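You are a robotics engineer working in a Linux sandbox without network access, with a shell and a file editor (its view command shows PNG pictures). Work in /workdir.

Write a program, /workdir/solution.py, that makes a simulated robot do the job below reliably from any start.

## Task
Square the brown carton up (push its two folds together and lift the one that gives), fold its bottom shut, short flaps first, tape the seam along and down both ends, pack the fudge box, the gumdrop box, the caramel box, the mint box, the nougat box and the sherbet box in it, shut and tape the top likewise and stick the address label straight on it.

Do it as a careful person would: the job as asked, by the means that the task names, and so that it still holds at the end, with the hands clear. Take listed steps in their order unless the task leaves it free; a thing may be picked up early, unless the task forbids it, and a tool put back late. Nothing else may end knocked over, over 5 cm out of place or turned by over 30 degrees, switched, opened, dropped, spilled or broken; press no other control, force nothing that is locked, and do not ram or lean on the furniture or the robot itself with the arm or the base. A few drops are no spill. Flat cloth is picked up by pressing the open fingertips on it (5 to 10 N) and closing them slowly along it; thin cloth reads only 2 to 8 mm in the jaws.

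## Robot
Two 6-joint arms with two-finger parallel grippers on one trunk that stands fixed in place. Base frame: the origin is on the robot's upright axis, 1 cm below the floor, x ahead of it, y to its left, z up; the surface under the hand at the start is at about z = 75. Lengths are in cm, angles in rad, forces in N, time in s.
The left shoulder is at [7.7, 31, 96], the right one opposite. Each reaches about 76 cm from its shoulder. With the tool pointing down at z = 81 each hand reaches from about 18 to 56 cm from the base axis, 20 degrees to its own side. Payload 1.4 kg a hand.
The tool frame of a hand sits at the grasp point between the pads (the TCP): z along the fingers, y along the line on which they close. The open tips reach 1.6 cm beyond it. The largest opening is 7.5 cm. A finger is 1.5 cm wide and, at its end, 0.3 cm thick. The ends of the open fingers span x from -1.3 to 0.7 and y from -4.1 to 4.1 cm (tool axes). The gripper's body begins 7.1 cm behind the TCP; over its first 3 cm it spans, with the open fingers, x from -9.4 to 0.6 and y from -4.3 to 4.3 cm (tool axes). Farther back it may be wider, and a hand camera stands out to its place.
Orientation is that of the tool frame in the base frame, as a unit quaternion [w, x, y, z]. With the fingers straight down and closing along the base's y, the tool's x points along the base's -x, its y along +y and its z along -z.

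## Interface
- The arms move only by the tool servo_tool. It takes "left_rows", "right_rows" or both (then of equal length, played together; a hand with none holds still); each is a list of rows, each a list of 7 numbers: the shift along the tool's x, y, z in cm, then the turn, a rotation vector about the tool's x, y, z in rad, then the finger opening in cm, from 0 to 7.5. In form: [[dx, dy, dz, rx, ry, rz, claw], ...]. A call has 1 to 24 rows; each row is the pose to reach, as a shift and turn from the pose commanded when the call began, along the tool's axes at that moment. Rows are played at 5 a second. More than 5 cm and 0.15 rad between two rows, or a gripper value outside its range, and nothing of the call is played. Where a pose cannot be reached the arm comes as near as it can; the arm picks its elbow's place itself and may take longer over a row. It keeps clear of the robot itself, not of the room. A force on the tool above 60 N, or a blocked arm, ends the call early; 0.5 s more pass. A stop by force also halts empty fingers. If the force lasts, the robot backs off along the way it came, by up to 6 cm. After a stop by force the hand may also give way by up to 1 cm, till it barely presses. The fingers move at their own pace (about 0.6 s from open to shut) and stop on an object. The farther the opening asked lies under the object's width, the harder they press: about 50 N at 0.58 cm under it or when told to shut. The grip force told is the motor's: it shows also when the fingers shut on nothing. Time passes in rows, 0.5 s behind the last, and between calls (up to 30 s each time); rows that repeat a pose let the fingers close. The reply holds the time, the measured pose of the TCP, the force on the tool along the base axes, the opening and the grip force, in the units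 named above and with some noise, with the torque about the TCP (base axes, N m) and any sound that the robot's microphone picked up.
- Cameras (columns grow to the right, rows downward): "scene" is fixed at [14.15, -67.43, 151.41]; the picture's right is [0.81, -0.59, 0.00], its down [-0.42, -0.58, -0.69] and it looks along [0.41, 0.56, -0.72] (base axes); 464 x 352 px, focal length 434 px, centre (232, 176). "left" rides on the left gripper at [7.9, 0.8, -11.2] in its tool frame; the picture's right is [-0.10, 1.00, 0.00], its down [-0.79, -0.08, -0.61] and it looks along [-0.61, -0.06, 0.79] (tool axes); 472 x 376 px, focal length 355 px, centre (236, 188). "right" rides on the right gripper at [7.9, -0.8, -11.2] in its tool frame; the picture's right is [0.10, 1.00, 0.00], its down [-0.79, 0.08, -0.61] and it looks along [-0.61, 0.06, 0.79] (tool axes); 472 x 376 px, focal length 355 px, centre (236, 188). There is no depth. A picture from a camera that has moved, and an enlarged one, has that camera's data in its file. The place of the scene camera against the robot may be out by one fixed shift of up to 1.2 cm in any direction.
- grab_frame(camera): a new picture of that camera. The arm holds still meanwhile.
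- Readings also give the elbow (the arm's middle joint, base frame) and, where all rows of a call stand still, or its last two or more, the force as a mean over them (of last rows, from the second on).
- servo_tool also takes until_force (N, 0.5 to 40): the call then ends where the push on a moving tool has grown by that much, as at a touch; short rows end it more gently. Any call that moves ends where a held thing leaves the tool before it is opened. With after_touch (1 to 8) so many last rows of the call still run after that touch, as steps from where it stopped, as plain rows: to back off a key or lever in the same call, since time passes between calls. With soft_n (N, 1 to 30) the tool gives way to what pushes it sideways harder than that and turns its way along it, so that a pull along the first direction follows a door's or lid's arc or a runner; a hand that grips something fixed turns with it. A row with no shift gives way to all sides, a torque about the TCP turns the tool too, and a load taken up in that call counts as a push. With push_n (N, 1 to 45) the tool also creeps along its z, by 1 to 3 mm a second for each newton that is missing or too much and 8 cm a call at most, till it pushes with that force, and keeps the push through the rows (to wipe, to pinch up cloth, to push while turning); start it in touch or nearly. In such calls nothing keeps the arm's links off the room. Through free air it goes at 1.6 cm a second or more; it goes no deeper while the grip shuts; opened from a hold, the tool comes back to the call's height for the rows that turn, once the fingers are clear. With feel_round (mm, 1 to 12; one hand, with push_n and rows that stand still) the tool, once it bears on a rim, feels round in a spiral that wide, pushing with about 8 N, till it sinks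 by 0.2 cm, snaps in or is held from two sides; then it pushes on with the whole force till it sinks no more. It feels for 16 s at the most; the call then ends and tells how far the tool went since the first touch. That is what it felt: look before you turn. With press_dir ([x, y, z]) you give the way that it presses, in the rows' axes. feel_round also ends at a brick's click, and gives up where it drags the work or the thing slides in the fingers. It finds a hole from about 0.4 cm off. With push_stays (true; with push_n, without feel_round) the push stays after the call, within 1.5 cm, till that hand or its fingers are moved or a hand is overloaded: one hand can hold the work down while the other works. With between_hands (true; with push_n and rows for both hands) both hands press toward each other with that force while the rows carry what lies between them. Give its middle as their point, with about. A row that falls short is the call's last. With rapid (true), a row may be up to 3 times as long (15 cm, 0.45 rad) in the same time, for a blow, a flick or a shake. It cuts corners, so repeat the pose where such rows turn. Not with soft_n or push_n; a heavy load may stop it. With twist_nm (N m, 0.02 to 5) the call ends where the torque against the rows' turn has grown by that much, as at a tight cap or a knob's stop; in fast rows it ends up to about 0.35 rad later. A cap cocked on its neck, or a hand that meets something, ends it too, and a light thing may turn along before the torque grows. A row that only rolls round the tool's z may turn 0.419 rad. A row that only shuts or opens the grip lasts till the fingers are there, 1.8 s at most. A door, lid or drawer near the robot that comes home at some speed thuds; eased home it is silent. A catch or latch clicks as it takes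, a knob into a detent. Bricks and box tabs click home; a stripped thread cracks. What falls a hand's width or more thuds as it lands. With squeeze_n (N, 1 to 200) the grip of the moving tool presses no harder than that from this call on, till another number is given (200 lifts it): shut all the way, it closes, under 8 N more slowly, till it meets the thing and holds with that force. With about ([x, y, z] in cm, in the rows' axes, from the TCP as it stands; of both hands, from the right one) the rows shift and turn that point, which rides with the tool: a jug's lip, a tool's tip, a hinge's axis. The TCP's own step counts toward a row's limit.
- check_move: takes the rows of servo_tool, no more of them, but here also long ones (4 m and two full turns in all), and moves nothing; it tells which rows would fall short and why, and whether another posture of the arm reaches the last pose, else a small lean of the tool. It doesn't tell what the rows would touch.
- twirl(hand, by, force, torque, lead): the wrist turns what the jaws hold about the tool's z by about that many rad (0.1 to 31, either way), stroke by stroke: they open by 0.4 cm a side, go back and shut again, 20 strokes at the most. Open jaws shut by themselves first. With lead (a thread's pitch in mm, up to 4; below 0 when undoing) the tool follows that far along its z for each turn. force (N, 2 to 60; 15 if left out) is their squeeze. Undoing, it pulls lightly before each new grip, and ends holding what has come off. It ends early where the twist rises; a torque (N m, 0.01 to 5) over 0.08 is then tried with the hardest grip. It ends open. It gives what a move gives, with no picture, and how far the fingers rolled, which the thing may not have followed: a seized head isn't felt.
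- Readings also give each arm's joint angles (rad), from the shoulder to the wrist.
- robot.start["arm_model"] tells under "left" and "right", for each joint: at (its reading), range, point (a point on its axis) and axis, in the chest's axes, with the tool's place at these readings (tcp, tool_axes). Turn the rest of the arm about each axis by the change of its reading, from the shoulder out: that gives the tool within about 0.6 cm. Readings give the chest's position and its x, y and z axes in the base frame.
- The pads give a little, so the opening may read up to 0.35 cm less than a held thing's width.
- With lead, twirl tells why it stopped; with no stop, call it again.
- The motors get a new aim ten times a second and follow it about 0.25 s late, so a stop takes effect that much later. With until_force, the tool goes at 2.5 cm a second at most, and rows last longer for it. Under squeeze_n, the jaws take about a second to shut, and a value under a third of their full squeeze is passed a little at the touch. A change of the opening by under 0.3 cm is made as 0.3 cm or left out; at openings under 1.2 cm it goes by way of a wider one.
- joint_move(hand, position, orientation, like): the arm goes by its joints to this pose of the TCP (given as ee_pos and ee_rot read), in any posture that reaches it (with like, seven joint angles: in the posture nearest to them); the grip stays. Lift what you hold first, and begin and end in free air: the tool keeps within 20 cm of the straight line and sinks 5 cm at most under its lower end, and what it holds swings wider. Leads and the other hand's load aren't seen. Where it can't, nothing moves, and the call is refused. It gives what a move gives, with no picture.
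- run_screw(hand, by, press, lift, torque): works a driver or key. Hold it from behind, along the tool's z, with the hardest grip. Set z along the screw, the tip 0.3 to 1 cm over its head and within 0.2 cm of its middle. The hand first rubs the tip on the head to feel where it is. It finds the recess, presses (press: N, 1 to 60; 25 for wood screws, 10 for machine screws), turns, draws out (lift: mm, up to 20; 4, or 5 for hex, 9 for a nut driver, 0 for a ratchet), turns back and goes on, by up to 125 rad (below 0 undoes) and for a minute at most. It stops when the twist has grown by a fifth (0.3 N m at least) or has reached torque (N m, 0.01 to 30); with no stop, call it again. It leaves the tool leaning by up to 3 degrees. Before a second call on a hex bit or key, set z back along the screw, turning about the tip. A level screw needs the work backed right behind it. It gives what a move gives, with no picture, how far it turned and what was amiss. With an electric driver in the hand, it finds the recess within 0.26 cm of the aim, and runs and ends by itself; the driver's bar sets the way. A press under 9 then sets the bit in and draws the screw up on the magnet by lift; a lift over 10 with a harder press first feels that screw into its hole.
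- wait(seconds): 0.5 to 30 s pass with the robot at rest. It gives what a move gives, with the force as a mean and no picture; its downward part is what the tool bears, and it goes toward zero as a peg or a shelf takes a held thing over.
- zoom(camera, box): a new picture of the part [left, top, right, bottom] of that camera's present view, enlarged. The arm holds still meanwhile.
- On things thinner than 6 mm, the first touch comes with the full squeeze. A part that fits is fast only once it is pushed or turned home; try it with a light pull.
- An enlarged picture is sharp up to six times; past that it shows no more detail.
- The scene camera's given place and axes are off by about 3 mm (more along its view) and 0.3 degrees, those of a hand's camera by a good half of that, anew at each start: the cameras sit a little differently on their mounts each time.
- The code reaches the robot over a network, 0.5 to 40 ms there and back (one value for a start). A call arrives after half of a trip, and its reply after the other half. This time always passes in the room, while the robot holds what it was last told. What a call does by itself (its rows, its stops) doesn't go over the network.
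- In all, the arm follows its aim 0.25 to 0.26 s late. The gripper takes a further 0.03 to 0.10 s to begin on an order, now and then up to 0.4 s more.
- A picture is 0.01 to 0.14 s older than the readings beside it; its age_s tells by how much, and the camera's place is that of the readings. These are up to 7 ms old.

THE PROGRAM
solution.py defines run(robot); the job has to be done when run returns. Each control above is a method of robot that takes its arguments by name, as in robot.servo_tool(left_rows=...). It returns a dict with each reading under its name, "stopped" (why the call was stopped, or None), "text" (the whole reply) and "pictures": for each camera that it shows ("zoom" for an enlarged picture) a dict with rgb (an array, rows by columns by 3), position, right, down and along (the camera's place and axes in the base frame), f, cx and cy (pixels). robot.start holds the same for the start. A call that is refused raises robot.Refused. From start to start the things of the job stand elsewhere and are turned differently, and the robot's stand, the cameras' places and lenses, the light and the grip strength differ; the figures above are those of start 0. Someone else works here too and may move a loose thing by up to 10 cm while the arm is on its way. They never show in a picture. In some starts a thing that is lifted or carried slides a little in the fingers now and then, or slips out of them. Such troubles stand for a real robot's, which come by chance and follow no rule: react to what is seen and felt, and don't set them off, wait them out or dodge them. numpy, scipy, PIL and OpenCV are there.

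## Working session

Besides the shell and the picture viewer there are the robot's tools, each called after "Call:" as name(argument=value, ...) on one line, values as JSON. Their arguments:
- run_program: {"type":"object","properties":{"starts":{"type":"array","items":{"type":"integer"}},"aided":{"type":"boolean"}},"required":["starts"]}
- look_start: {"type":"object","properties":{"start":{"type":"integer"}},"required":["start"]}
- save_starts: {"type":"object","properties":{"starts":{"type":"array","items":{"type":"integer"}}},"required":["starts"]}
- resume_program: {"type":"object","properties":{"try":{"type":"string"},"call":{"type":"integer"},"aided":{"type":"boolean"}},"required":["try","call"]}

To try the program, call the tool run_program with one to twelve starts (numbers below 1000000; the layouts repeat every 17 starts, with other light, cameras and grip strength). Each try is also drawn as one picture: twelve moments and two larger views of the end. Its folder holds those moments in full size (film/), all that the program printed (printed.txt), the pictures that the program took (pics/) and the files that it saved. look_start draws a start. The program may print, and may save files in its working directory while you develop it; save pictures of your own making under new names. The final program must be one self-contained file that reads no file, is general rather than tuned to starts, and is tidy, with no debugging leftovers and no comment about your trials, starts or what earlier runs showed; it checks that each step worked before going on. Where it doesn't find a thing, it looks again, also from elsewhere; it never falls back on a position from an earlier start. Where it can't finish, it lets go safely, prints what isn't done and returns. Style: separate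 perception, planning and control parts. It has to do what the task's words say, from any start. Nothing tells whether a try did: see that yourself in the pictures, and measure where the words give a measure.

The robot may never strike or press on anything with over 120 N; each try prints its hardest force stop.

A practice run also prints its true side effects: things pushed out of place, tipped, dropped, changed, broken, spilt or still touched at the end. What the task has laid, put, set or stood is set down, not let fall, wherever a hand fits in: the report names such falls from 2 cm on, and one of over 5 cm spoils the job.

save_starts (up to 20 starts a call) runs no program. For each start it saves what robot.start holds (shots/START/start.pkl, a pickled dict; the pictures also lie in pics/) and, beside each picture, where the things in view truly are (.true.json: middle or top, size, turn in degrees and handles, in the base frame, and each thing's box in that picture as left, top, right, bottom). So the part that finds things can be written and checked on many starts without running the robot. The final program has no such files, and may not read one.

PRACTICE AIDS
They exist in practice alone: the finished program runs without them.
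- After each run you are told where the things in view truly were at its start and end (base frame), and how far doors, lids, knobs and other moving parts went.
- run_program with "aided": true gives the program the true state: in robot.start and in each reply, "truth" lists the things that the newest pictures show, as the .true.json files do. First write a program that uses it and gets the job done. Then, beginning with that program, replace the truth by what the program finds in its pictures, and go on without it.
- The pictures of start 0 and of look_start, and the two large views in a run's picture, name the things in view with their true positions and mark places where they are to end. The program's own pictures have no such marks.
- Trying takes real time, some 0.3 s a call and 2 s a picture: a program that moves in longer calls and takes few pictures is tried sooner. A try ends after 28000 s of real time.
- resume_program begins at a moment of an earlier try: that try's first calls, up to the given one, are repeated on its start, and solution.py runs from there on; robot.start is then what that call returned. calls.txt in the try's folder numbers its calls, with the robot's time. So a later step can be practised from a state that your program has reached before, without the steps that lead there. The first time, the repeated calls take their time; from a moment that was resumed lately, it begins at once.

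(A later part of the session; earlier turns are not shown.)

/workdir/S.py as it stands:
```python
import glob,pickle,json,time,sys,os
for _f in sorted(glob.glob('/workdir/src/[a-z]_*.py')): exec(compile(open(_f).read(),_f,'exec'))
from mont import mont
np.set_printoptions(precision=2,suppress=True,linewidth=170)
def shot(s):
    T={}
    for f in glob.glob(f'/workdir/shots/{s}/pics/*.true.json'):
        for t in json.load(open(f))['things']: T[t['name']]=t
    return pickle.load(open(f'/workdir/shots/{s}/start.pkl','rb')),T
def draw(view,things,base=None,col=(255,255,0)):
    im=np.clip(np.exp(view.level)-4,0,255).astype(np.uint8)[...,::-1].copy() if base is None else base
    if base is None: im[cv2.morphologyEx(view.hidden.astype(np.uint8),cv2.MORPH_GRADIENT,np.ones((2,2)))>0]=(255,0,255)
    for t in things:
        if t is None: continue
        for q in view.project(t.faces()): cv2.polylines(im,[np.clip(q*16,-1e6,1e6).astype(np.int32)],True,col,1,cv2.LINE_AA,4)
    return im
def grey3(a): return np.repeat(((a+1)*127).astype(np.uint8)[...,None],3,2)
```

```bash
cd /workdir; ./dm 065_start13 4 0.6; cat src/i_eyes.py; cat src/b_arm.py
```

```text
# =============================================================================================
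# Control: taking pictures, and keeping track of the things
# =============================================================================================

class Eyes:
    """Points the cameras, and enters what they find in the workplace."""

    def __init__(self, hands, place):
        self.hands, self.place = hands, place
        self.calibration = Calibration()
        self.overview = None

    def shoot(self, camera, box=None):
        hands = self.hands
        if box is None:
            picture = hands.call('grab_frame', camera=camera)['pictures'][camera]
        else:
            picture = hands.call('zoom', camera=camera, box=[int(side) for side in box])['pictures']['zoom']
        return Shot(camera, picture, {hand: hands.joints(hand) for hand in HANDS},
                    {hand: hands.opening(hand) for hand in HANDS}, dict(hands.load))

    def view(self, camera, box=None):
        return self.calibration.view(self.shoot(camera, box))

    def close_up(self, point, size):
        """The scene camera's view of about so many cm round a point."""
        whole = self.overview
        half = whole.size / 2 * min(1., whole.focal * size / norm(point - place_of(whole.frame)) / whole.size[1])
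        middle = np.clip(whole.project(point), half, whole.size - half)
        return self.view('scene', [*(middle - half), *(middle + half)])

    def tour(self, hand, targets, distances, room):
        hands, shots = self.hands, []
        room = replace(room, balls=hands.balls(OTHER[hand]))
        for joints in spread_out([viewpoints(hand, hands.arm[hand], target, distances, room) for target in targets],
                                 hands.joints(hand)):
            with contextlib.suppress(Trouble):
                hands.travel(hand, joints, room)
                shots.append(self.shoot(hand))
        return shots

    def glance(self, hand, target, distances, unlike=(), near=None, steepness=35):
        """Views of the target from a handy posture, away from the given views: one, or none if there is no way."""
        hands, room = self.hands, room_of(self.place)
        if hands.busy(hand) or hands.load[hand] is not None:
            return []
        arm = hands.arm[hand]
        joints = viewpoints(hand, arm, target, distances, replace(room, balls=hands.balls(OTHER[hand])), steepness)
        if not len(joints):
            return []
        cost = norm((joints - (hands.joints(hand) if near is None else near)) * [1.5, 1, 1, 1, 1, 0.7])
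        sights = unit(place_of(arm.tool(joints) @ hand_camera(hand)) - target)
        for view in unlike:
            cost += 6 * ramp(norm(sights - unit(place_of(view.frame) - target)), 0.6, 0)
        middles, radii = arm.balls(joints, 0)
        scene_line = np.linspace(target, place_of(self.overview.frame), 20)
        cost += 3 * ramp((cdist(middles.reshape(-1, 3), scene_line).min(1).reshape(-1, len(radii)) - radii).min(1), 16, 0)
        for index in np.argsort(cost)[:3]:
            with contextlib.suppress(Trouble):
                hands.travel(hand, joints[index], room)
                return [self.view(hand)]
        return []

    def survey(self):
        """Calibrate the arms and cameras on the flat carton, then find everything else."""
        hands, place, calibration = self.hands, self.place, self.calibration
        for hand in HANDS:
            hands.travel(hand, REST[hand], Room(84))
        hands.grip(left=0, right=0)
        carton = self.find_carton_roughly()
        room = Room(carton.table + 7, (Block(shift(carton.x + 54, 0, 100), vec(30, 100, 60)),))
        width, height = self.overview.size
        shots = [self.shoot('scene', [left * width, top * height, (left + 0.6) * width, (top + 0.6) * height])
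                 for left, top in zip(*grid([0, 0.4], [0, 0.4]))]
        sides = []
        for hand in HANDS:
            side = SIDE[hand]
            corners = [(17, 10), (17, -10), (-17, 10), (-17, -10), (17, 10), (17, -10), (-10, 0), (10, 0), (0, 0)]
            shots += self.tour(hand, [carton.point(side * along, across, 0) for along, across in corners], (25, 45), room)
            beside = [(-7, 34), (12, 34), (20, 18)]
            sides += self.tour(hand, [carton.place + [ahead, -side * out, 0] for ahead, out in beside], (33, 48), room)
            hands.travel(hand, REST[hand], room)
        place.carton, miss = calibration.fit(shots, carton)
        if miss > 0.25:
            raise Trouble('the cameras do not agree on where the carton lies')
        hands.arm = {hand: calibration.arm(hand) for hand in HANDS}
        views = [calibration.view(shot) for shot in shots + sides]
        for ahead, out in ((0, 30), (20, 25), (-10, 40), (10, 50)):
            missing = self.find_things(views)
            for hand in {'left' if name in BOXES else 'right' for name in missing}:
                targets = [carton.place + [ahead + step, -SIDE[hand] * out, 0] for step in (-8, 8)]
                views += [calibration.view(shot) for shot in self.tour(hand, targets, (30, 55), room)]
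            if not missing:
                return self.find_furniture(views)
        raise Trouble('not found: ' + ', '.join(missing))

    def find_carton_roughly(self):
        self.overview = self.view('scene')
        carton = find_flat_carton(self.overview, 75)
        for hand, side in itertools.product(HANDS, (-10, 10, -25)):
            if not carton:
                for shot in self.tour(hand, [vec(42, side, 75)], (48, 62), Room(88)):
                    carton = find_flat_carton(self.calibration.view(shot), 75)
                self.hands.travel(hand, REST[hand], Room(88))
        if not carton:
            raise Trouble('not found: the carton')
        return carton

    def find_things(self, views):
        """Look for what is not found yet; gives the names of what is still missing."""
        place, (x, y, table) = self.place, self.place.carton.place
        place.gun = place.gun or find_gun(Gun(x - 13, y - 40, table, 0), 21, views)
        place.label = place.label or find_label(Label(x + 20, y - 28, table, 0), 18, views)
        for name in sorted(set(BOXES) - set(place.boxes), key=PLAINEST_FIRST.index):
            box = find_box(name, Box(x + 5, y + 25, table, 0), 36, views, place.things())
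            if box:
                place.boxes[name] = box
        found = {'tape gun': place.gun, 'label': place.label, **dict.fromkeys(BOXES), **place.boxes}
        return [name for name, thing in found.items() if not thing]

    def find_furniture(self, views):
        place, middle = self.place, self.place.carton.place
        place.edges = [find_edge(middle + 10 * X, 90, np.arange(30, 80, 0.7), 50, views),
                       find_edge(middle + 10 * X, -90, np.arange(40, 80, 0.7), 50, views),
                       find_edge(middle, 180, np.arange(13, 30, 0.7), 90, views)]
        front = find_edge(middle + 6 * Y, 180, -np.arange(16, 45, 0.7), 40, views)
        place.board = Board(front.x, front.y, front.table, front.yaw + 180)

    def look_at_carton(self, hands=HANDS, **spread):
        """Fit the carton anew; `spread` tells by how much its place and angles may differ from the belief."""
        expected, views = self.place.carton, []
        spread = {**dict(x=1.5, y=1.5, yaw=4, corner=2), **spread}
        middle = expected.faces().reshape(-1, 3).mean(0)
        for wider in (1, 2, 4):
            for hand in hands:
                views += self.glance(hand, middle, (36, 52), views)
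            sightings = [sight_carton(view) for view in views + [self.close_up(middle, 44 + 6 * wider)]]
            carton = fit_carton(expected, {name: sigma * wider for name, sigma in spread.items()}, sightings)
            if carton:
                self.place.carton = carton
                return carton
        raise Trouble('the carton is not as it should be')

    def look_for(self, thing, find, hands, height):
        """Find a thing again from two sides, and farther afield if it is not where it was."""
        middle, views = thing.faces().reshape(-1, 3).mean(0), []
        for reach, distances in ((4, (18, 30)), (13, (28, 45)), (26, (38, 58))):
            for hand in hands:
                views += self.glance(hand, middle, np.add(distances, height), views, steepness=30)
            found = find(reach, views + [self.close_up(middle, 20 + height + 2 * reach)])
            if found:
                return found
        raise Trouble(f'the {type(thing).__name__.lower()} is not to be seen')

    def look_at_box(self, name):
        place, box = self.place, self.place.boxes[name]
        place.boxes[name] = self.look_for(box, lambda reach, views: find_box(name, box, reach, views, place.things(box)),
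                                          HANDS if box.y < 5 else ('left', 'left'), 0)
        return place.boxes[name]

    def look_at_gun(self):
        gun = self.place.gun
        self.place.gun = self.look_for(gun, lambda reach, views: find_gun(gun, reach, views), ('right', 'right'), 10)
        return self.place.gun

    def still_there(self, hand, thing, likeness):
        """Whether the hand's camera, as far as it can tell, shows the thing in its place."""
        view = self.view(hand)
        match, visible = agreement(thing, Sighting(view, likeness(view)))
        return match > 0.6 or visible < 0.2


# =============================================================================================
# Model of the arms
# =============================================================================================

HANDS = ('left', 'right')
OTHER = {'left': 'right', 'right': 'left'}
SIDE = {'left': -1, 'right': 1}
JOINT_RANGE = np.array([[-2.58, -1.535, 0.035, -1.535, -1.535, -2.059],
                        [2.58, 2.059, 3.054, 1.535, 1.535, 2.059]])
STIFFNESS = np.array([8000, 8000, 8000, 1000, 1000, 1000.])     # N cm per rad
UPPER_ARM, FOREARM, WRIST_LINK, ELBOW_SET = 26.4, 25.22, 7.4, 0.24
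WRIST_TO_TOOL = np.array([4.4, 0, 16.62])
FINGERTIP = np.array([-0.3, 0, 1.6])
OPEN = 7.5
ASIDE = {hand: np.array([-1.1 * SIDE[hand], -0.4, 1.8, 1.1, 0, 0]) for hand in HANDS}
REST = {hand: np.array([-2.05 * SIDE[hand], -0.5, 1.95, 1.1, 0, 0]) for hand in HANDS}
PEDESTAL = Block(shift(2, 0, 85), np.array([15.3, 50, 4]))
TRUNK = Block(shift(-5.5, 0, 135), np.array([4, 4, 45]))

# Balls (x, y, z, radius) in the tool frame that cover the hand and one shut finger.
HAND_BALLS = np.array([[-4.4, 0, -14.5, 3.3], [-4.4, 0, -11.5, 3.3], [-7, 2.6, -8.8, 2.6],
                       [-7, -2.6, -8.8, 2.6], [-1.8, 2.6, -8.8, 2.6], [-1.8, -2.6, -8.8, 2.6],
                       [1.5, 0, -12.5, 1], [3.5, 0, -12.3, 1], [5.5, 0, -12, 1], [8.3, 0, -11.7, 2]])
FINGER_BALLS = np.array([[-4.5, 1, -5.3, 2], [-1.7, 1, -4, 2], [-1, 0.8, -2, 1.5],
                         [-0.5, 0.5, -0.3, 1], [-0.3, 0.3, 1, 0.7]])
LINK_RADIUS = 3.8


def joint_margin(joints):
    return np.minimum(joints - JOINT_RANGE[0], JOINT_RANGE[1] - joints).min(-1)


def fingertip_at(point, attitude):
    """Tool pose that has the fingertip at the point."""
    return pose(point, attitude[..., :3, :3]) @ pose(-FINGERTIP)


def hand_camera(hand):
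    """The camera's pose in the tool frame."""
    along, right = unit([-0.61, 0.06 * SIDE[hand], 0.79]), unit([0.1 * SIDE[hand], 1, 0])
    right = unit(right - along * (along @ right))
    return pose([7.9, -0.8 * SIDE[hand], -11.2], np.c_[right, np.cross(along, right), along])


class Arm:
    """Kinematics of one arm, given the errors of its mount and of its joint readings."""

    def __init__(self, hand, mount_error=np.zeros(6), joint_error=np.zeros(6)):
        self.base = shift(6, -30 * SIDE[hand], 96) @ twist(mount_error)
        self.joint_error = np.radians(joint_error)

    def chain(self, joints):
        """Tool pose, and the points shoulder, elbow, wrist, hand root and wrist motor."""
        q = np.moveaxis(joints + self.joint_error, -1, 0)
        swing = self.base[:3, :3] @ spin(2, q[0])
        shoulder = place_of(self.base) + 2 * swing[..., 0]
        elbow = shoulder + UPPER_ARM * (swing @ spin(1, q[1]))[..., 2]
        wrist = elbow + FOREARM * (swing @ spin(1, q[1] + q[2] - ELBOW_SET))[..., 2]
        link = swing @ spin(1, q[1] + q[2] + q[3])
        root = wrist + WRIST_LINK * link[..., 2]
        axes = link @ spin(0, q[4]) @ spin(2, q[5])
        return pose(root + axes @ WRIST_TO_TOOL, axes), (shoulder, elbow, wrist, root, root - 6.5 * link[..., 0])

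    def tool(self, joints):
        return self.chain(joints)[0]

    def solve(self, tool):
        """Joint readings for a tool pose, and the margin to their limits (below 0: out of reach)."""
        local = inverse(self.base) @ tool
        root = apply(local, -WRIST_TO_TOOL)
        swing = np.arctan2(root[..., 1], root[..., 0])
        axes = spin(2, -swing) @ local[..., :3, :3]
        pitch = np.arctan2(axes[..., 0, 2], axes[..., 2, 2]) % (2 * np.pi)
        out = norm(root[..., :2]) - 2 - WRIST_LINK * np.sin(pitch)
        up = root[..., 2] - WRIST_LINK * np.cos(pitch)
        span = np.hypot(out, up)
        bend = np.arccos(np.clip((span ** 2 - UPPER_ARM ** 2 - FOREARM ** 2) / (2 * UPPER_ARM * FOREARM), -1, 1))
        lean = np.arctan2(out, up) - np.arctan2(FOREARM * np.sin(bend), UPPER_ARM + FOREARM * np.cos(bend))
        joints = np.stack([swing, lean, bend + ELBOW_SET, pitch - lean - bend - ELBOW_SET,
                           -np.arcsin(np.clip(axes[..., 1, 2], -1, 1)),
                           np.arctan2(axes[..., 1, 0], axes[..., 1, 1])], -1) - self.joint_error
        return joints, np.minimum(joint_margin(joints), (UPPER_ARM + FOREARM - span) / 10)

    def balls(self, joints, gap, load=None):
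        """Middles and radii of balls that cover the load, arm and hand; the fingertips come last."""
        tool, (shoulder, elbow, wrist, root, motor) = self.chain(joints)
        parts = np.linspace(0.2, 1, 5)
        links = np.stack([shoulder + part * (elbow - shoulder) for part in parts[1:]]
                         + [elbow + part * (wrist - elbow) for part in parts] + [root, motor], -2)
        finger = FINGER_BALLS + [0, gap / 2, 0, 0]
        fingers = np.stack([finger, finger * [1, -1, 1, 1]], 1).reshape(-1, 4)
        local = np.vstack(([] if load is None else [load]) + [HAND_BALLS, fingers])
        return (np.concatenate([links, apply(tool, local[:, :3])], -2),
                np.r_[np.full(links.shape[-2], LINK_RADIUS), local[:, 3]])

    def swept(self, tools, gap=0., load=None):
        """The balls of all these tool poses together."""
        middles, radii = self.balls(self.solve(np.reshape(tools, (-1, 4, 4)))[0], gap, load)
        return middles.reshape(-1, 3), np.tile(radii, len(middles))

    def straining(self, tool, *forces):
        """The joint angles to aim at so that the soft arm, stopped at `tool`, exerts each (force, tool point)."""
        joints = self.solve(tool)[0]
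        changes = (self.tool(joints[..., None, :] + 1e-5 * np.eye(6)) - self.tool(joints)[..., None, :, :]) / 1e-5
        return joints + sum(apply(changes, point) @ force for force, point in forces) / STIFFNESS

    def exerting(self, tool, *forces):
        return self.tool(self.straining(tool, *forces))
```

View /workdir/runs/065_start13/film.png

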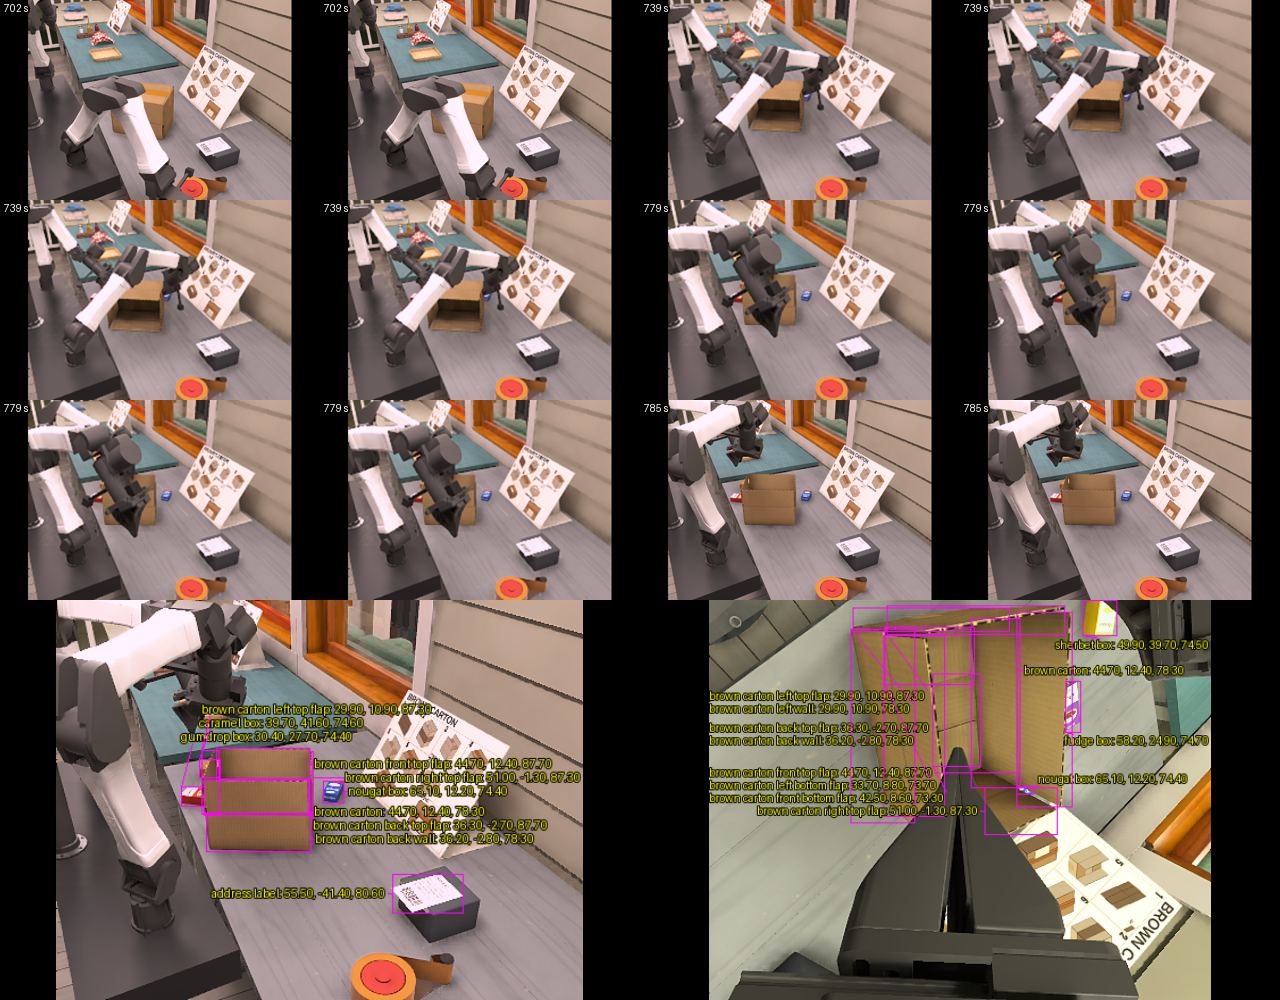

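```bash
cd /workdir; cat src/e_find.py; cat dry.py dryr.py; cat tmp/g2.py | head -60
```

```text
# =============================================================================================
# Perception: finding the things
# =============================================================================================

def like_tint(view, tint, tolerance, palest=0.5, deepest=2.):
    """Likeness to a colour whose tint may be off sideways by the tolerance, and paler or deeper."""
    depth = view.tint @ (tint / (tint @ tint))
    off = np.abs(view.tint @ (unit(tint)[::-1] * [1, -1]))
    return 2 * np.minimum.reduce([ramp(depth, palest - 0.25, palest + 0.25), ramp(depth, deepest + 0.3, deepest - 0.3),
                                  ramp(off, 1.5 * tolerance, 0.5 * tolerance)]) - 1


def sight_carton(view):
    """Dark pixels, as in the carton's inside or on the robot, have no tint to go by."""
    return Sighting(view, like_tint(view, view.brown, 0.13) * ramp(view.light, 3.6, 4.1))


def patches(mask, least):
    """Pixel lists of the mask's connected patches, largest first."""
    count, labels, stats, _ = cv2.connectedComponentsWithStats(mask.astype(np.uint8))
    order = 1 + np.argsort(-stats[1:, cv2.CC_STAT_AREA])
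    return [np.argwhere(labels == label)[:, ::-1] for label in order[:8] if stats[label, cv2.CC_STAT_AREA] >= least]


def find_flat_carton(view, table):
    """The brown patch at table height, in front of the robot, that is most like the flat carton."""
    sighting, fits = sight_carton(view), []
    for patch in patches(cv2.erode(sighting.likeness, np.ones((5, 5))) > 0.5, 300)[:4]:
        x, y, _ = np.median(view.on_level(patch, table), 0)
        if 15 < x < 70 and abs(y) < 45:
            fits.append(search(Carton(x, y, table, -90), dict(x=4, y=6, yaw=15), [sighting], rounds=8))
    if fits:
        carton = refine(max(fits, key=lambda fit: fit[1])[0], dict(x=2, y=2, yaw=3, table=1), [sighting])
        match, visible = agreement(carton, sighting)
        if match > 0.9 and visible > 0.5:
            return carton
    return None


def fit_carton(expected, spread, sightings):
    """The carton that fits the sightings best, or None if even that leaves much of its outline empty."""
    carton, _ = search(expected, spread, sightings, rounds=6 + 2 * len(spread))
    carton = refine(carton, {name: 0.5 if name in ('x', 'y') else 2 for name in spread}, sightings)
    match, visible = np.transpose([agreement(carton, sighting) for sighting in sightings])
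    return carton if visible.sum() > 0.3 and match @ visible > 0.8 * visible.sum() else None


def like_hue(view, hue, least=0.3):
    """From 0 to 1. Orange has to be deep, as the carton is a pale orange."""
    off = np.abs(wrap(np.degrees(np.arctan2(view.tint[..., 1], view.tint[..., 0])) - hue))
    near_brown = like_tint(view, view.brown, 0.11, deepest=1.6) > 0
    return ramp(off, 28, 14) * ramp(norm(view.tint), 0.4 * least, 1.6 * least) * ~near_brown


def best_contrast(guesses, views, images, inside, outside):
    """The guess for which the images, over all views, are highest at `inside` against `outside`."""
    points = apply(guesses.frame, np.vstack([inside, outside])).astype(np.float32)
    total, count = np.zeros((2, len(points)))
    for view, image in zip(views, images):
        pixels = view.project(points)
        values = np.where(view.shows(pixels), view.sample(np.where(view.hidden, np.nan, image), pixels), np.nan)
        steps = np.clip(values[:, :len(inside)] - values[:, len(inside):], -1, 1)
        total, count = total + np.nansum(steps, 1), count + np.isfinite(steps).sum(1)
    contrast = total / (count + 0.25 * len(inside) * np.sqrt(len(views)))
    return guesses.moved_to(guesses.frame[contrast.argmax()]), contrast.max()


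def best_views(thing, views, most=5):
    """The views that show the thing whole and largest."""
    corners = thing.faces().reshape(-1, 3)

    def worth(view):
        pixels = view.project(corners)
        share = (view.shows(pixels) & ~view.sample(view.hidden, pixels)).mean()
        return (share - 0.55) * min(10., view.focal / norm(place_of(view.frame) - thing.place))

    return [view for view in sorted(views, key=worth)[::-1][:most] if worth(view) > 0]


def fit_seed(seed, spread, views, likeness):
    """Fit a roughly found thing; gives it and its score, or None if the pictures do not bear it out."""
    sightings = [Sighting(view, likeness(view)) for view in best_views(seed, views)]
    if not sightings:
        return None, 0
    thing, score = search(seed, spread, sightings)
    thing = refine(thing, {name: 3 if name == 'yaw' else sigma / 3 for name, sigma in spread.items()}, sightings)
    if np.median([agreement(thing, sighting)[0] for sighting in sightings]) < 0.7:
        return None, 0
    return thing, score


def around(thing, reach, step, yaws):
    """Guesses within reach of a thing."""
    offsets = np.arange(-reach, reach + 0.1, step)
    x, y, yaw = grid(thing.x + offsets, thing.y + offsets, thing.yaw + np.asarray(yaws))
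    return replace(thing, x=x, y=y, yaw=yaw)


def ring(radius, height, count=8):
    angles = np.arange(count) * 360 / count
    return vec(radius * cos(angles), radius * sin(angles), height)


def like_box(view, name, place):
    """Likeness to the box's two colours or, less so, to its white; the print on it is filled in."""
    _, hue, band_hue = BOXES[name]
    table_light = np.percentile(view.sample(view.light, view.project(place + ring(7.5, 0, 24))), 60)
    white = ramp(view.light - table_light, 0.03, 0.13) * (norm(view.tint) < 0.25)
    likeness = np.maximum.reduce([like_hue(view, hue), like_hue(view, band_hue), 0.7 * white])
    size = int(0.5 * view.focal / norm(place_of(view.frame) - place)) * 2 + 1
    return 2 * cv2.morphologyEx(likeness, cv2.MORPH_CLOSE, cv2.getStructuringElement(cv2.MORPH_ELLIPSE, (size, size))) - 1


def find_box(name, expected, reach, views, others):
    """The named box within reach of where it is expected, but not on one of the other things."""
    shape, hue, _ = BOXES[name]
    guesses = around(expected, reach, 1, [0])
    free = np.all([block.distance(guesses.place + UP) > 1.2 for thing in others for block in thing.blocks()], 0)
    if not free.any():
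        return None
    guesses = replace(guesses, x=guesses.x[free], y=guesses.y[free], yaw=expected.yaw)
    seed, contrast = best_contrast(guesses, views, [like_hue(view, hue) for view in views],
                                   np.vstack([ring(1.3, 2), ring(2.6, 1.5)]), ring(6.5, 2, 16))
    if contrast < 0.1:
        return None
    best, best_score = None, 0
    for order in ((0, 1, 2), (0, 2, 1), (1, 2, 0)):
        box, score = fit_seed(replace(seed, scale=1., shape=tuple(shape[index] for index in order)),
                              dict(x=1.2, y=1.2, yaw=50, scale=0.05), views,
                              lambda view: like_box(view, name, seed.place))
        if score > 1.1 * best_score:
            best, best_score = box, score
    return best


def like_gun(view):
    return 2 * like_hue(view, 0, 0.25) - 1


def find_gun(expected, reach, views):
    along = np.arange(1, 12, 1.5)
    inside = np.vstack([vec(along, 0, 3.5), Gun.ROLL + ring(2.5, 5.4)])
    outside = np.vstack([vec(along, 4 * (-1) ** np.arange(8), 3.5), Gun.ROLL + ring(5, 5.4)])
    seed, contrast = best_contrast(around(expected, reach, 1.5, range(-60, 61, 8)), views,
                                   [like_gun(view) / 2 for view in views], inside, outside)
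    if contrast < 0.35:
        return None
    return fit_seed(seed, dict(x=1, y=1.5, yaw=5), views, like_gun)[0]


def like_paper(view, label):
    light = cv2.morphologyEx(view.level.min(-1), cv2.MORPH_CLOSE, np.ones((5, 5)))
    spots = view.project(label.point(*grid(np.arange(-5, 6), np.arange(-3, 4), label.height)))
    white = np.percentile(view.sample(light, spots), 85)
    return 2 * ramp(light, white - 0.3, white - 0.05) - 1


def find_label(expected, reach, views):
    """The white label against the dark top of its feeder."""
    along, across = grid([-2, 0.3, 2.6, 4.8], [-1, 1])
    inside = np.vstack([vec(along, 3 * across, expected.height), vec(4.8, [-2.5, 0, 2.5], expected.height),
                        vec(-4.8, [-3, 3], expected.height)])
    outside = np.vstack([vec(along, 4.8 * across, expected.height), vec(7, [-2.5, 0, 2.5, -4.8, 4.8], expected.height)])
    seed, contrast = best_contrast(around(expected, reach, 1.2, range(-60, 61, 10)), views,
                                   [view.light for view in views], inside, outside)
    if contrast < 0.4:
        return None
    return fit_seed(seed, dict(x=1, y=1, yaw=6, height=0.2), views, lambda view: like_paper(view, seed))[0]


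def find_edge(start, yaw, distances, length, views):
    """A straight line on the table where it gets darker, going outward from `start` in the direction `yaw`."""
    distance, turn = grid(distances, range(-16, 17, 2))
    guesses = Thing(start[0] + distance * cos(yaw), start[1] + distance * sin(yaw), start[2], yaw + turn)
    along = np.linspace(-length / 2, length / 2, 24)
    return best_contrast(guesses, views, [4 * view.level[..., 1] for view in views],
                         vec(-0.8, along, 0), vec(0.8, along, 0))[0]


"""kinematic dry run with perfect perception: dry.py [layouts] (from=step)"""
from tmp.g2 import *
import S, traceback
from fake import Fake
from multiprocessing import Pool
S.lag=S.dbg=S.tc=S.tips=lambda *a,**k:""; OUT=[]; S.print=lambda *a,**k:OUT.append(' '.join(map(str,a))) if str(a[0]).startswith(('Trying','!')) else None
class V:
    def __init__(s,F): s.frame=F
Eyes.view=lambda s,cam,box=None:V(s.hands.tool(cam)@hand_camera(cam))
Eyes.still_there=lambda *a:True
def lac(s,hands=HANDS,**k):
    c=s.place.carton; v=[]
    for h in hands:
        if not s.hands.busy(h) and s.hands.load[h] is None: v+=s.glance(h,c.faces().reshape(-1,3).mean(0),(36,52),v) or OUT.append('noview') or []
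    return c
Eyes.look_at_carton=lac
def lf(s,thing,find,hands,height):
    v=[]
    for h in hands: v+=s.glance(h,thing.faces().reshape(-1,3).mean(0),np.add((18,30),height),v,steepness=30)
    if not v: OUT.append('noview '+type(thing).__name__)
    return thing
Eyes.look_for=lf
exec(open('/workdir/tmp/dry_more.py').read())
_op=Hands.opening
def opening(s,h):
    fr=sys._getframe(1); n=fr.f_code.co_name
    return fr.f_locals['box'].size[1] if 'box' in fr.f_locals else 2.1 if 'gun' in n else .3 if n=='pinch' else _op(s,h)
Hands.opening=opening
def one(n):
    del OUT[:]; R=Fake(n%17); J=S.JOB=Job(R); P=workplace(n); J.place.__dict__.update(P.__dict__); J.eyes.overview=V(pose(R.start['pictures']['scene']['position'])); J.dev={}; t0=time.time(); what=''
    try:
        for h in HANDS: J.hands.travel(h,REST[h],Room(84))
        J.eyes.survey=lambda:None
        for i,(what,step) in enumerate(J.steps()): step()
    except Exception as e: OUT.append(f'FAILED {what} {e!r} '+' < '.join(f'{f.name}:{f.lineno}' for f in traceback.extract_tb(e.__traceback__)[::-1][:5])); J.hands.robot=None; del J.eyes.survey; J.eyes.overview=None; save(f'tmp/dry/fail{n}.pkl',J)
    return f'{n} {f(J.spot) if J.spot else ""} {time.time()-t0:.0f}s '+'; '.join(dict.fromkeys(OUT)).replace('Trying again: ','~')
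if __name__=='__main__':
    for o in Pool(2).imap(one,[int(a) for a in sys.argv[1:]] or range(17)): print(o,flush=True)
"""dryr.py markfile: kinematic run of the present build from a saved mark"""
import sys; A=sys.argv[1:]; sys.argv=sys.argv[:1]
from dry import *
for x in open('tmp/extras').read().split(): exec(compile(open(x).read(),x,'exec'),S.__dict__)
J,first=restore(A[0])[:2]; S.JOB=J; R=Fake(13); J.hands.robot=R; N=Job(R)
for a,b in ((J,N),(J.hands,N.hands),(J.eyes,N.eyes),(J.place,N.place)): a.__dict__.update({**b.__dict__,**a.__dict__})
R.jump(J.hands); S.print=print if len(A)>1 else S.print
for what,step in J.steps()[first:]:
    t0=time.time(); step(); print(what,f'{time.time()-t0:.0f}s',*OUT,end=' | '); del OUT[:]
from tmp.g1 import *
EDGE={0:29,12:18,3:24,11:16,14:32,2:17,8:16,10:29,16:25}
def workplace(s):
    T=layout(s); t=T['brown carton']; zt=t['foot_top_z'][0]; F=lambda n:pose(T[n]['centre'])@rot_z(T[n]['yaw'])
    c=Carton(0,0,zt,0).moved_to(F('brown carton')@shift(8.5)); e=EDGE.get(s,c.x-18)
    g=Gun(0,0,zt,0).moved_to(F('red tape gun')@shift(-15.35,-1.69)) if 'red tape gun' in T else Gun(c.x-13,c.y-42,zt,5)
    B={n:Box(*T[n+' box']['centre'][:2],zt,T[n+' box']['yaw']+90,shape=tuple(np.array(T[n+' box']['size'])[[1,0,2]])) for n in BOXES if n+' box' in T}
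    return Workplace(c,g,Label(0,0,zt,0).moved_to(F('address label')@rot_z(90)),Board(e+(46 if s==3 else 49),c.y+6,zt,0),B,[Thing(e,0,zt,180),Thing(0,max(41,c.y+62),zt,90),Thing(0,c.y-63,zt,-90)])
ARMS={h:Arm(h) for h in HANDS}; f=lambda t:'(%.0f,%.0f,%.0f)'%(t.x,t.y,t.yaw)
if __name__=='__main__':
  for s in range(17):
    P=workplace(s); t0=time.time(); sp=plan_work_spot(ARMS['right'],P); P.gun=plan_gun_rest(ARMS['right'],P,sp); q=plan_squaring_spot(P,sp); room=room_of(P,P.carton,*P.boxes.values()); o=[]
    for h in HANDS:
        try: o+=[plan_fold_pitch(ARMS[h],h,[P.carton,q],[0],room),plan_fold_pitch(ARMS[h],h,[q],[0,45,90]+[135]*(h=='right'),room)]
        except Trouble: o+=[None]
    ly=replace(q.moved_to(q.frame@shift(-8.5)),corner=90)
    for bend in (0,15,30,45):
        try:
            h,T=plan_pinch(ARMS,'F',standing_up(ly,sp,bend),room,.015); L=inverse(ly.flap_frame('F',-bend))@T[0]; o+=['b%d %s s%.0f sl%.0f m%.2f'%(bend,h[0],L[0,3],np.degrees(np.arcsin(L[0,2])),ARMS[h].solve(T)[1].min())]
            if len(o)>5: break
        except Trouble: pass
    print(s,f(sp),'gun',f(P.gun),'flat',f(P.carton),f(q),*o,round(time.time()-t0))
```

```bash
cd /workdir; cat src/d_vision.py; cat ed.py
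```

```text
# =============================================================================================
# Perception: fitting models to pictures
# =============================================================================================

CARTON_TINT = np.array([0.20, -0.33])


def ramp(value, low, high):
    return np.clip((value - low) / (high - low), 0, 1)


class View:
    """A picture, its camera's pose, and where the robot may be in the way.

    A tint is (log red/green, log blue/green): shading hardly changes it.
    """

    def __init__(self, picture, frame):
        self.frame, self.focal = frame, picture['f']
        self.centre = np.array([picture['cx'], picture['cy']]) - 0.5
        self.level = np.log(cv2.GaussianBlur(picture['rgb'].astype(np.float32), (0, 0), 0.8) + 4)
        self.light = self.level.max(-1)
        self.tint = self.level[..., ::2] - self.level[..., 1:2]
        self.size = np.array(self.light.shape[::-1])
        self.hidden = np.zeros(self.light.shape, bool)
        self.grey, self.brown, self.table_light = np.zeros(2), CARTON_TINT, np.median(self.light)

    def rays(self, pixels):
        """Unit directions in the camera's frame."""
        slope = (pixels - self.centre) / self.focal
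        return unit(vec(slope[..., 0], slope[..., 1], 1))

    def pixels(self, seen):
        """Pixels of points given in the camera's frame."""
        return seen[..., :2] / np.maximum(seen[..., 2:], 0.1) * self.focal + self.centre

    def project(self, points):
        return self.pixels(apply(inverse(self.frame), points))

    def on_level(self, pixels, height):
        rays = self.rays(pixels) @ self.frame[:3, :3].T
        return place_of(self.frame) + rays * (height - self.frame[2, 3]) / np.minimum(rays[..., 2:], -1e-3)

    def shows(self, pixels):
        return ((pixels >= 0) & (pixels <= self.size - 1)).all(-1)

    def sample(self, image, pixels):
        index = np.clip(np.rint(pixels), 0, self.size - 1).astype(int)
        return image[index[..., 1], index[..., 0]]

    def lattice(self, step=1):
        return np.dstack(np.meshgrid(np.arange(0, self.size[0], step), np.arange(0, self.size[1], step)))

    def hide(self, middles, radii):
        mask = self.hidden.astype(np.uint8)
        for seen, radius in zip(apply(inverse(self.frame), middles), radii):
            if seen[2] > 2 * radius:
                size = self.focal * radius * norm(seen) / seen[2] ** 2
                cv2.circle(mask, np.rint(self.pixels(seen)).astype(int).tolist(), int(size), 1, -1)
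        self.hidden = mask > 0


def beyond_outline(faces, rays):
    """By what angle each ray misses the outline of the faces (negative within it), in a camera's frame."""
    sides = unit(np.cross(faces, np.roll(faces, -1, -2)))
    sides *= -np.sign((sides * faces.mean(-2, keepdims=True)).sum(-1, keepdims=True))
    misses = sides.astype(np.float32).reshape(-1, 3) @ rays.astype(np.float32).T
    return misses.reshape(*sides.shape[:-1], -1).max(-2).min(-2)


def covered(faces, points):
    """Which points lie behind one of the rectangular faces, in a camera's frame."""
    origin = faces[..., 0, :]
    first, second = faces[..., 1, :] - origin, faces[..., 3, :] - origin
    axes = np.stack([np.cross(first, second), first / norm(first)[..., None] ** 2,
                     second / norm(second)[..., None] ** 2]).astype(np.float32)
    offsets = (axes * origin).sum(-1, keepdims=True).astype(np.float32)
    along = axes @ np.swapaxes(points, -1, -2).astype(np.float32)
    part = offsets[0] / (along[0] + 1e-9)
    within = (np.abs(part * along[1:] - offsets[1:] - 0.5) < 0.5).all(0)
    return (within & (part > 0) & (part < 1 - 0.6 / norm(points)[..., None, :])).any(-2)


class Sighting:
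    """What one view says about one thing.

    `likeness` gives for each pixel how much it looks like the thing: from -1, over 0 where the
    picture cannot tell, to 1.
    """

    def __init__(self, view, likeness):
        self.view = view
        self.likeness = np.where(view.hidden, np.maximum(likeness, 0), likeness).astype(np.float32)

    def attend(self, points, slack):
        """Prepare to score guesses that lie within `slack` of the points."""
        view = self.view
        self.density = view.focal / norm(points.mean(0) - place_of(view.frame))
        pixels = view.project(points)
        low = np.clip(pixels.min(0) - slack * self.density, 0, view.size - 1)
        high = np.clip(pixels.max(0) + slack * self.density, low + 1, view.size)
        step = max(1., np.sqrt(np.prod(high - low) / 1500))
        spots = np.stack(grid(np.arange(low[0], high[0], step), np.arange(low[1], high[1], step)), -1)
        spots += np.random.default_rng(0).uniform(-0.5, 0.5, spots.shape) * step
        self.rays = view.rays(spots)
        self.gains = view.sample(cv2.GaussianBlur(self.likeness, (0, 0), step / 4), spots) * (step / self.density) ** 2
        slopes = [cv2.Sobel(view.level, cv2.CV_32F, *order, scale=1 / 8) for order in ((1, 0), (0, 1))]
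        reach = max(1, int(0.2 * self.density))
        self.edges = np.stack([cv2.GaussianBlur(
            cv2.dilate(ramp(np.abs(slopes[0] * np.float32(cos(angle)) + slopes[1] * np.float32(sin(angle))).max(-1),
                            0.015, 0.06) * ~view.hidden, np.ones((2 * reach + 1,) * 2)), (0, 0), reach)
            for angle in range(0, 180, 30)]) - 0.3 * ~view.hidden

    def score(self, faces):
        """For each guess: the area of likeness that it covers, and the length of edges that it explains."""
        seen = apply(inverse(self.view.frame), faces)
        area = (beyond_outline(seen, self.rays) < 0) @ self.gains
        starts = seen.reshape(len(seen), -1, 1, 3)
        runs = np.roll(seen, -1, -2).reshape(starts.shape) - starts
        points = starts + runs * np.linspace(0.1, 0.9, 5)[:, None]
        pixels = self.view.pixels(points)
        ways = pixels[:, :, 3:4] - pixels[:, :, 2:3]
        bins = np.rint(np.arctan2(ways[..., 0], -ways[..., 1]) * 6 / np.pi).astype(int) % 6
        index = np.clip(np.rint(pixels), 0, self.view.size - 1).astype(int)
        shown = self.view.shows(pixels) & ~covered(seen, points.reshape(len(seen), -1, 3)).reshape(pixels.shape[:-1])
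        length = (self.edges[bins, index[..., 1], index[..., 0]] * shown * norm(ways)).sum((1, 2)) / self.density
        return area + 0.3 * length

    def contour(self, near=None, most=250):
        """Rays along the border of what looks like the thing, where nothing hides it."""
        inside = (self.likeness > 0).astype(np.uint8)
        inside = cv2.morphologyEx(inside, cv2.MORPH_OPEN, np.ones((3, 3)))
        border = (inside > cv2.erode(inside, np.ones((3, 3)))) & (cv2.erode(self.likeness, np.ones((5, 5))) < -0.4)
        pixels = np.argwhere(border & ~self.view.hidden)[:, ::-1]
        smooth = cv2.GaussianBlur(self.likeness, (0, 0), 1.)
        slope = np.stack([self.view.sample(cv2.Sobel(smooth, cv2.CV_32F, *order, scale=1 / 8), pixels)
                          for order in ((1, 0), (0, 1))], -1)
        depth = np.clip(self.view.sample(smooth, pixels) / (norm(slope) + 1e-6), -2, 2)
        rays = self.view.rays(pixels - depth[:, None] * unit(slope))
        if near is not None:
            faces, slack = near
            seen = apply(inverse(self.view.frame), faces)
            rays = rays[np.abs(beyond_outline(seen, rays)) * norm(seen).mean() < slack]
        return rays[::len(rays) // most + 1]


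def varied(thing, names, values):
    return replace(thing, **dict(zip(names, np.moveaxis(values, -1, 0))))


def search(thing, spread, sightings, rounds=12, crowd=120):
    """Vary the fields named in `spread` until the thing fits the sightings; gives it and its score."""
    names, sigma = list(spread), np.array(list(spread.values()), float)
    start = np.array([getattr(thing, name) for name in names], float)
    for sighting in sightings:
        sighting.attend(thing.faces().reshape(-1, 3), 3 + 2 * spread.get('x', 0))

    def scores(guesses):
        faces = varied(thing, names, guesses).faces()
        return sum(sighting.score(faces) for sighting in sightings) - 0.1 * norm((guesses - start) / sigma) ** 2

    dice = np.random.default_rng(0)
    guesses = np.vstack([start, start + sigma * dice.normal(size=(3 * crowd, len(names)))])
    values = scores(guesses)
    for reach in np.geomspace(0.7, 0.06, rounds):
        best = np.argsort(-values)[:crowd // 8]
        steps = dice.standard_t(2, size=(crowd, len(names))) * (dice.random((crowd, len(names))) < 0.5)
        first, second, third = guesses[dice.choice(best, (3, crowd))]
        fresh = first + 0.5 * (second - third) * dice.random((crowd, 1)) + 0.6 * reach * sigma * steps
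        fresh = np.clip(fresh, start - 3 * sigma, start + 3 * sigma)
        guesses, values = np.vstack([guesses[best], fresh]), np.r_[values[best], scores(fresh)]
    return varied(thing, names, guesses[values.argmax()]), values.max()


def refine(thing, spread, sightings):
    """Lay the outline of a nearly placed thing onto its contours."""
    names, sigma = list(spread), np.array(list(spread.values()), float)
    start = np.array([getattr(thing, name) for name in names], float)
    contours = [(inverse(sighting.view.frame), sighting.contour((thing.faces(), 1.))) for sighting in sightings]

    def misses(steps):
        faces = varied(thing, names, start + sigma * steps).faces()
        seen = [apply(camera, faces) for camera, _ in contours]
        return np.concatenate([beyond_outline(faces, rays) * norm(faces).mean() / 0.15
                               for faces, (_, rays) in zip(seen, contours)])

    return varied(thing, names, start + sigma * robust_fit(misses, len(names)))


def robust_fit(misses, count, scales=(2, 1, 1, 1)):
    """Gauss-Newton steps for values of unit spread; misses far beyond the present scale count little."""
    values = np.zeros(count)
    for scale in scales:
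        miss = misses(values)
        slopes = np.stack([misses(values + 0.01 * step) - miss for step in np.eye(count)], -1) / 0.01
        weighted = slopes.T * 0.2 / (scale ** 2 + miss ** 2)
        values = values - np.linalg.solve(weighted @ slopes + np.eye(count), weighted @ miss + values)
    return values


def agreement(thing, sighting):
    """The share of the thing's visible outline that looks like it, and the share of it that is visible."""
    view, corners = sighting.view, thing.faces().reshape(-1, 3)
    pixels = np.clip(view.project(corners), -view.size, 2 * view.size)
    spots = np.stack(grid(*np.linspace(pixels.min(0), pixels.max(0), 40).T), -1)
    spots = spots[beyond_outline(apply(inverse(view.frame), thing.faces()), view.rays(spots)) < 0]
    likeness = view.sample(sighting.likeness, spots) * view.shows(spots)
    return (likeness > 0).sum() / max(1, (likeness != 0).sum()), (likeness != 0).sum() / max(1, len(spots))


"""rep(file, old, new) / redef(file, name, text): edit helpers"""
import re,glob
def _f(f): return glob.glob(f'/workdir/src/{f}*.py')[0] if '/' not in f else f
def rep(f,a,b):
    f=_f(f); s=open(f).read(); assert s.count(a)==1,(f,s.count(a),a[:70]); open(f,'w').write(s.replace(a,b))
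def redef(f,name,text):
    f=_f(f); L=open(f).read().split('\n'); I=[i for i,l in enumerate(L) if re.match(rf'\s*(def|class) {name}\b',l)]; assert len(I)==1,(f,name,I); i=I[0]
    ind=len(L[i])-len(L[i].lstrip()); j=i+1
    while j<len(L) and (not L[j].strip() or len(L[j])-len(L[j].lstrip())>ind): j+=1
    if text.strip():
        while not L[j-1].strip(): j-=1
    L[i:j]=text.strip('\n').split('\n') if text.strip() else []; open(f,'w').write('\n'.join(L))
def add(f,text,method=False):
    f=_f(f); s=open(f).read().rstrip('\n'); open(f,'w').write(s+('\n\n' if method else '\n\n\n')+text.strip('\n')+'\n\n\n')
```

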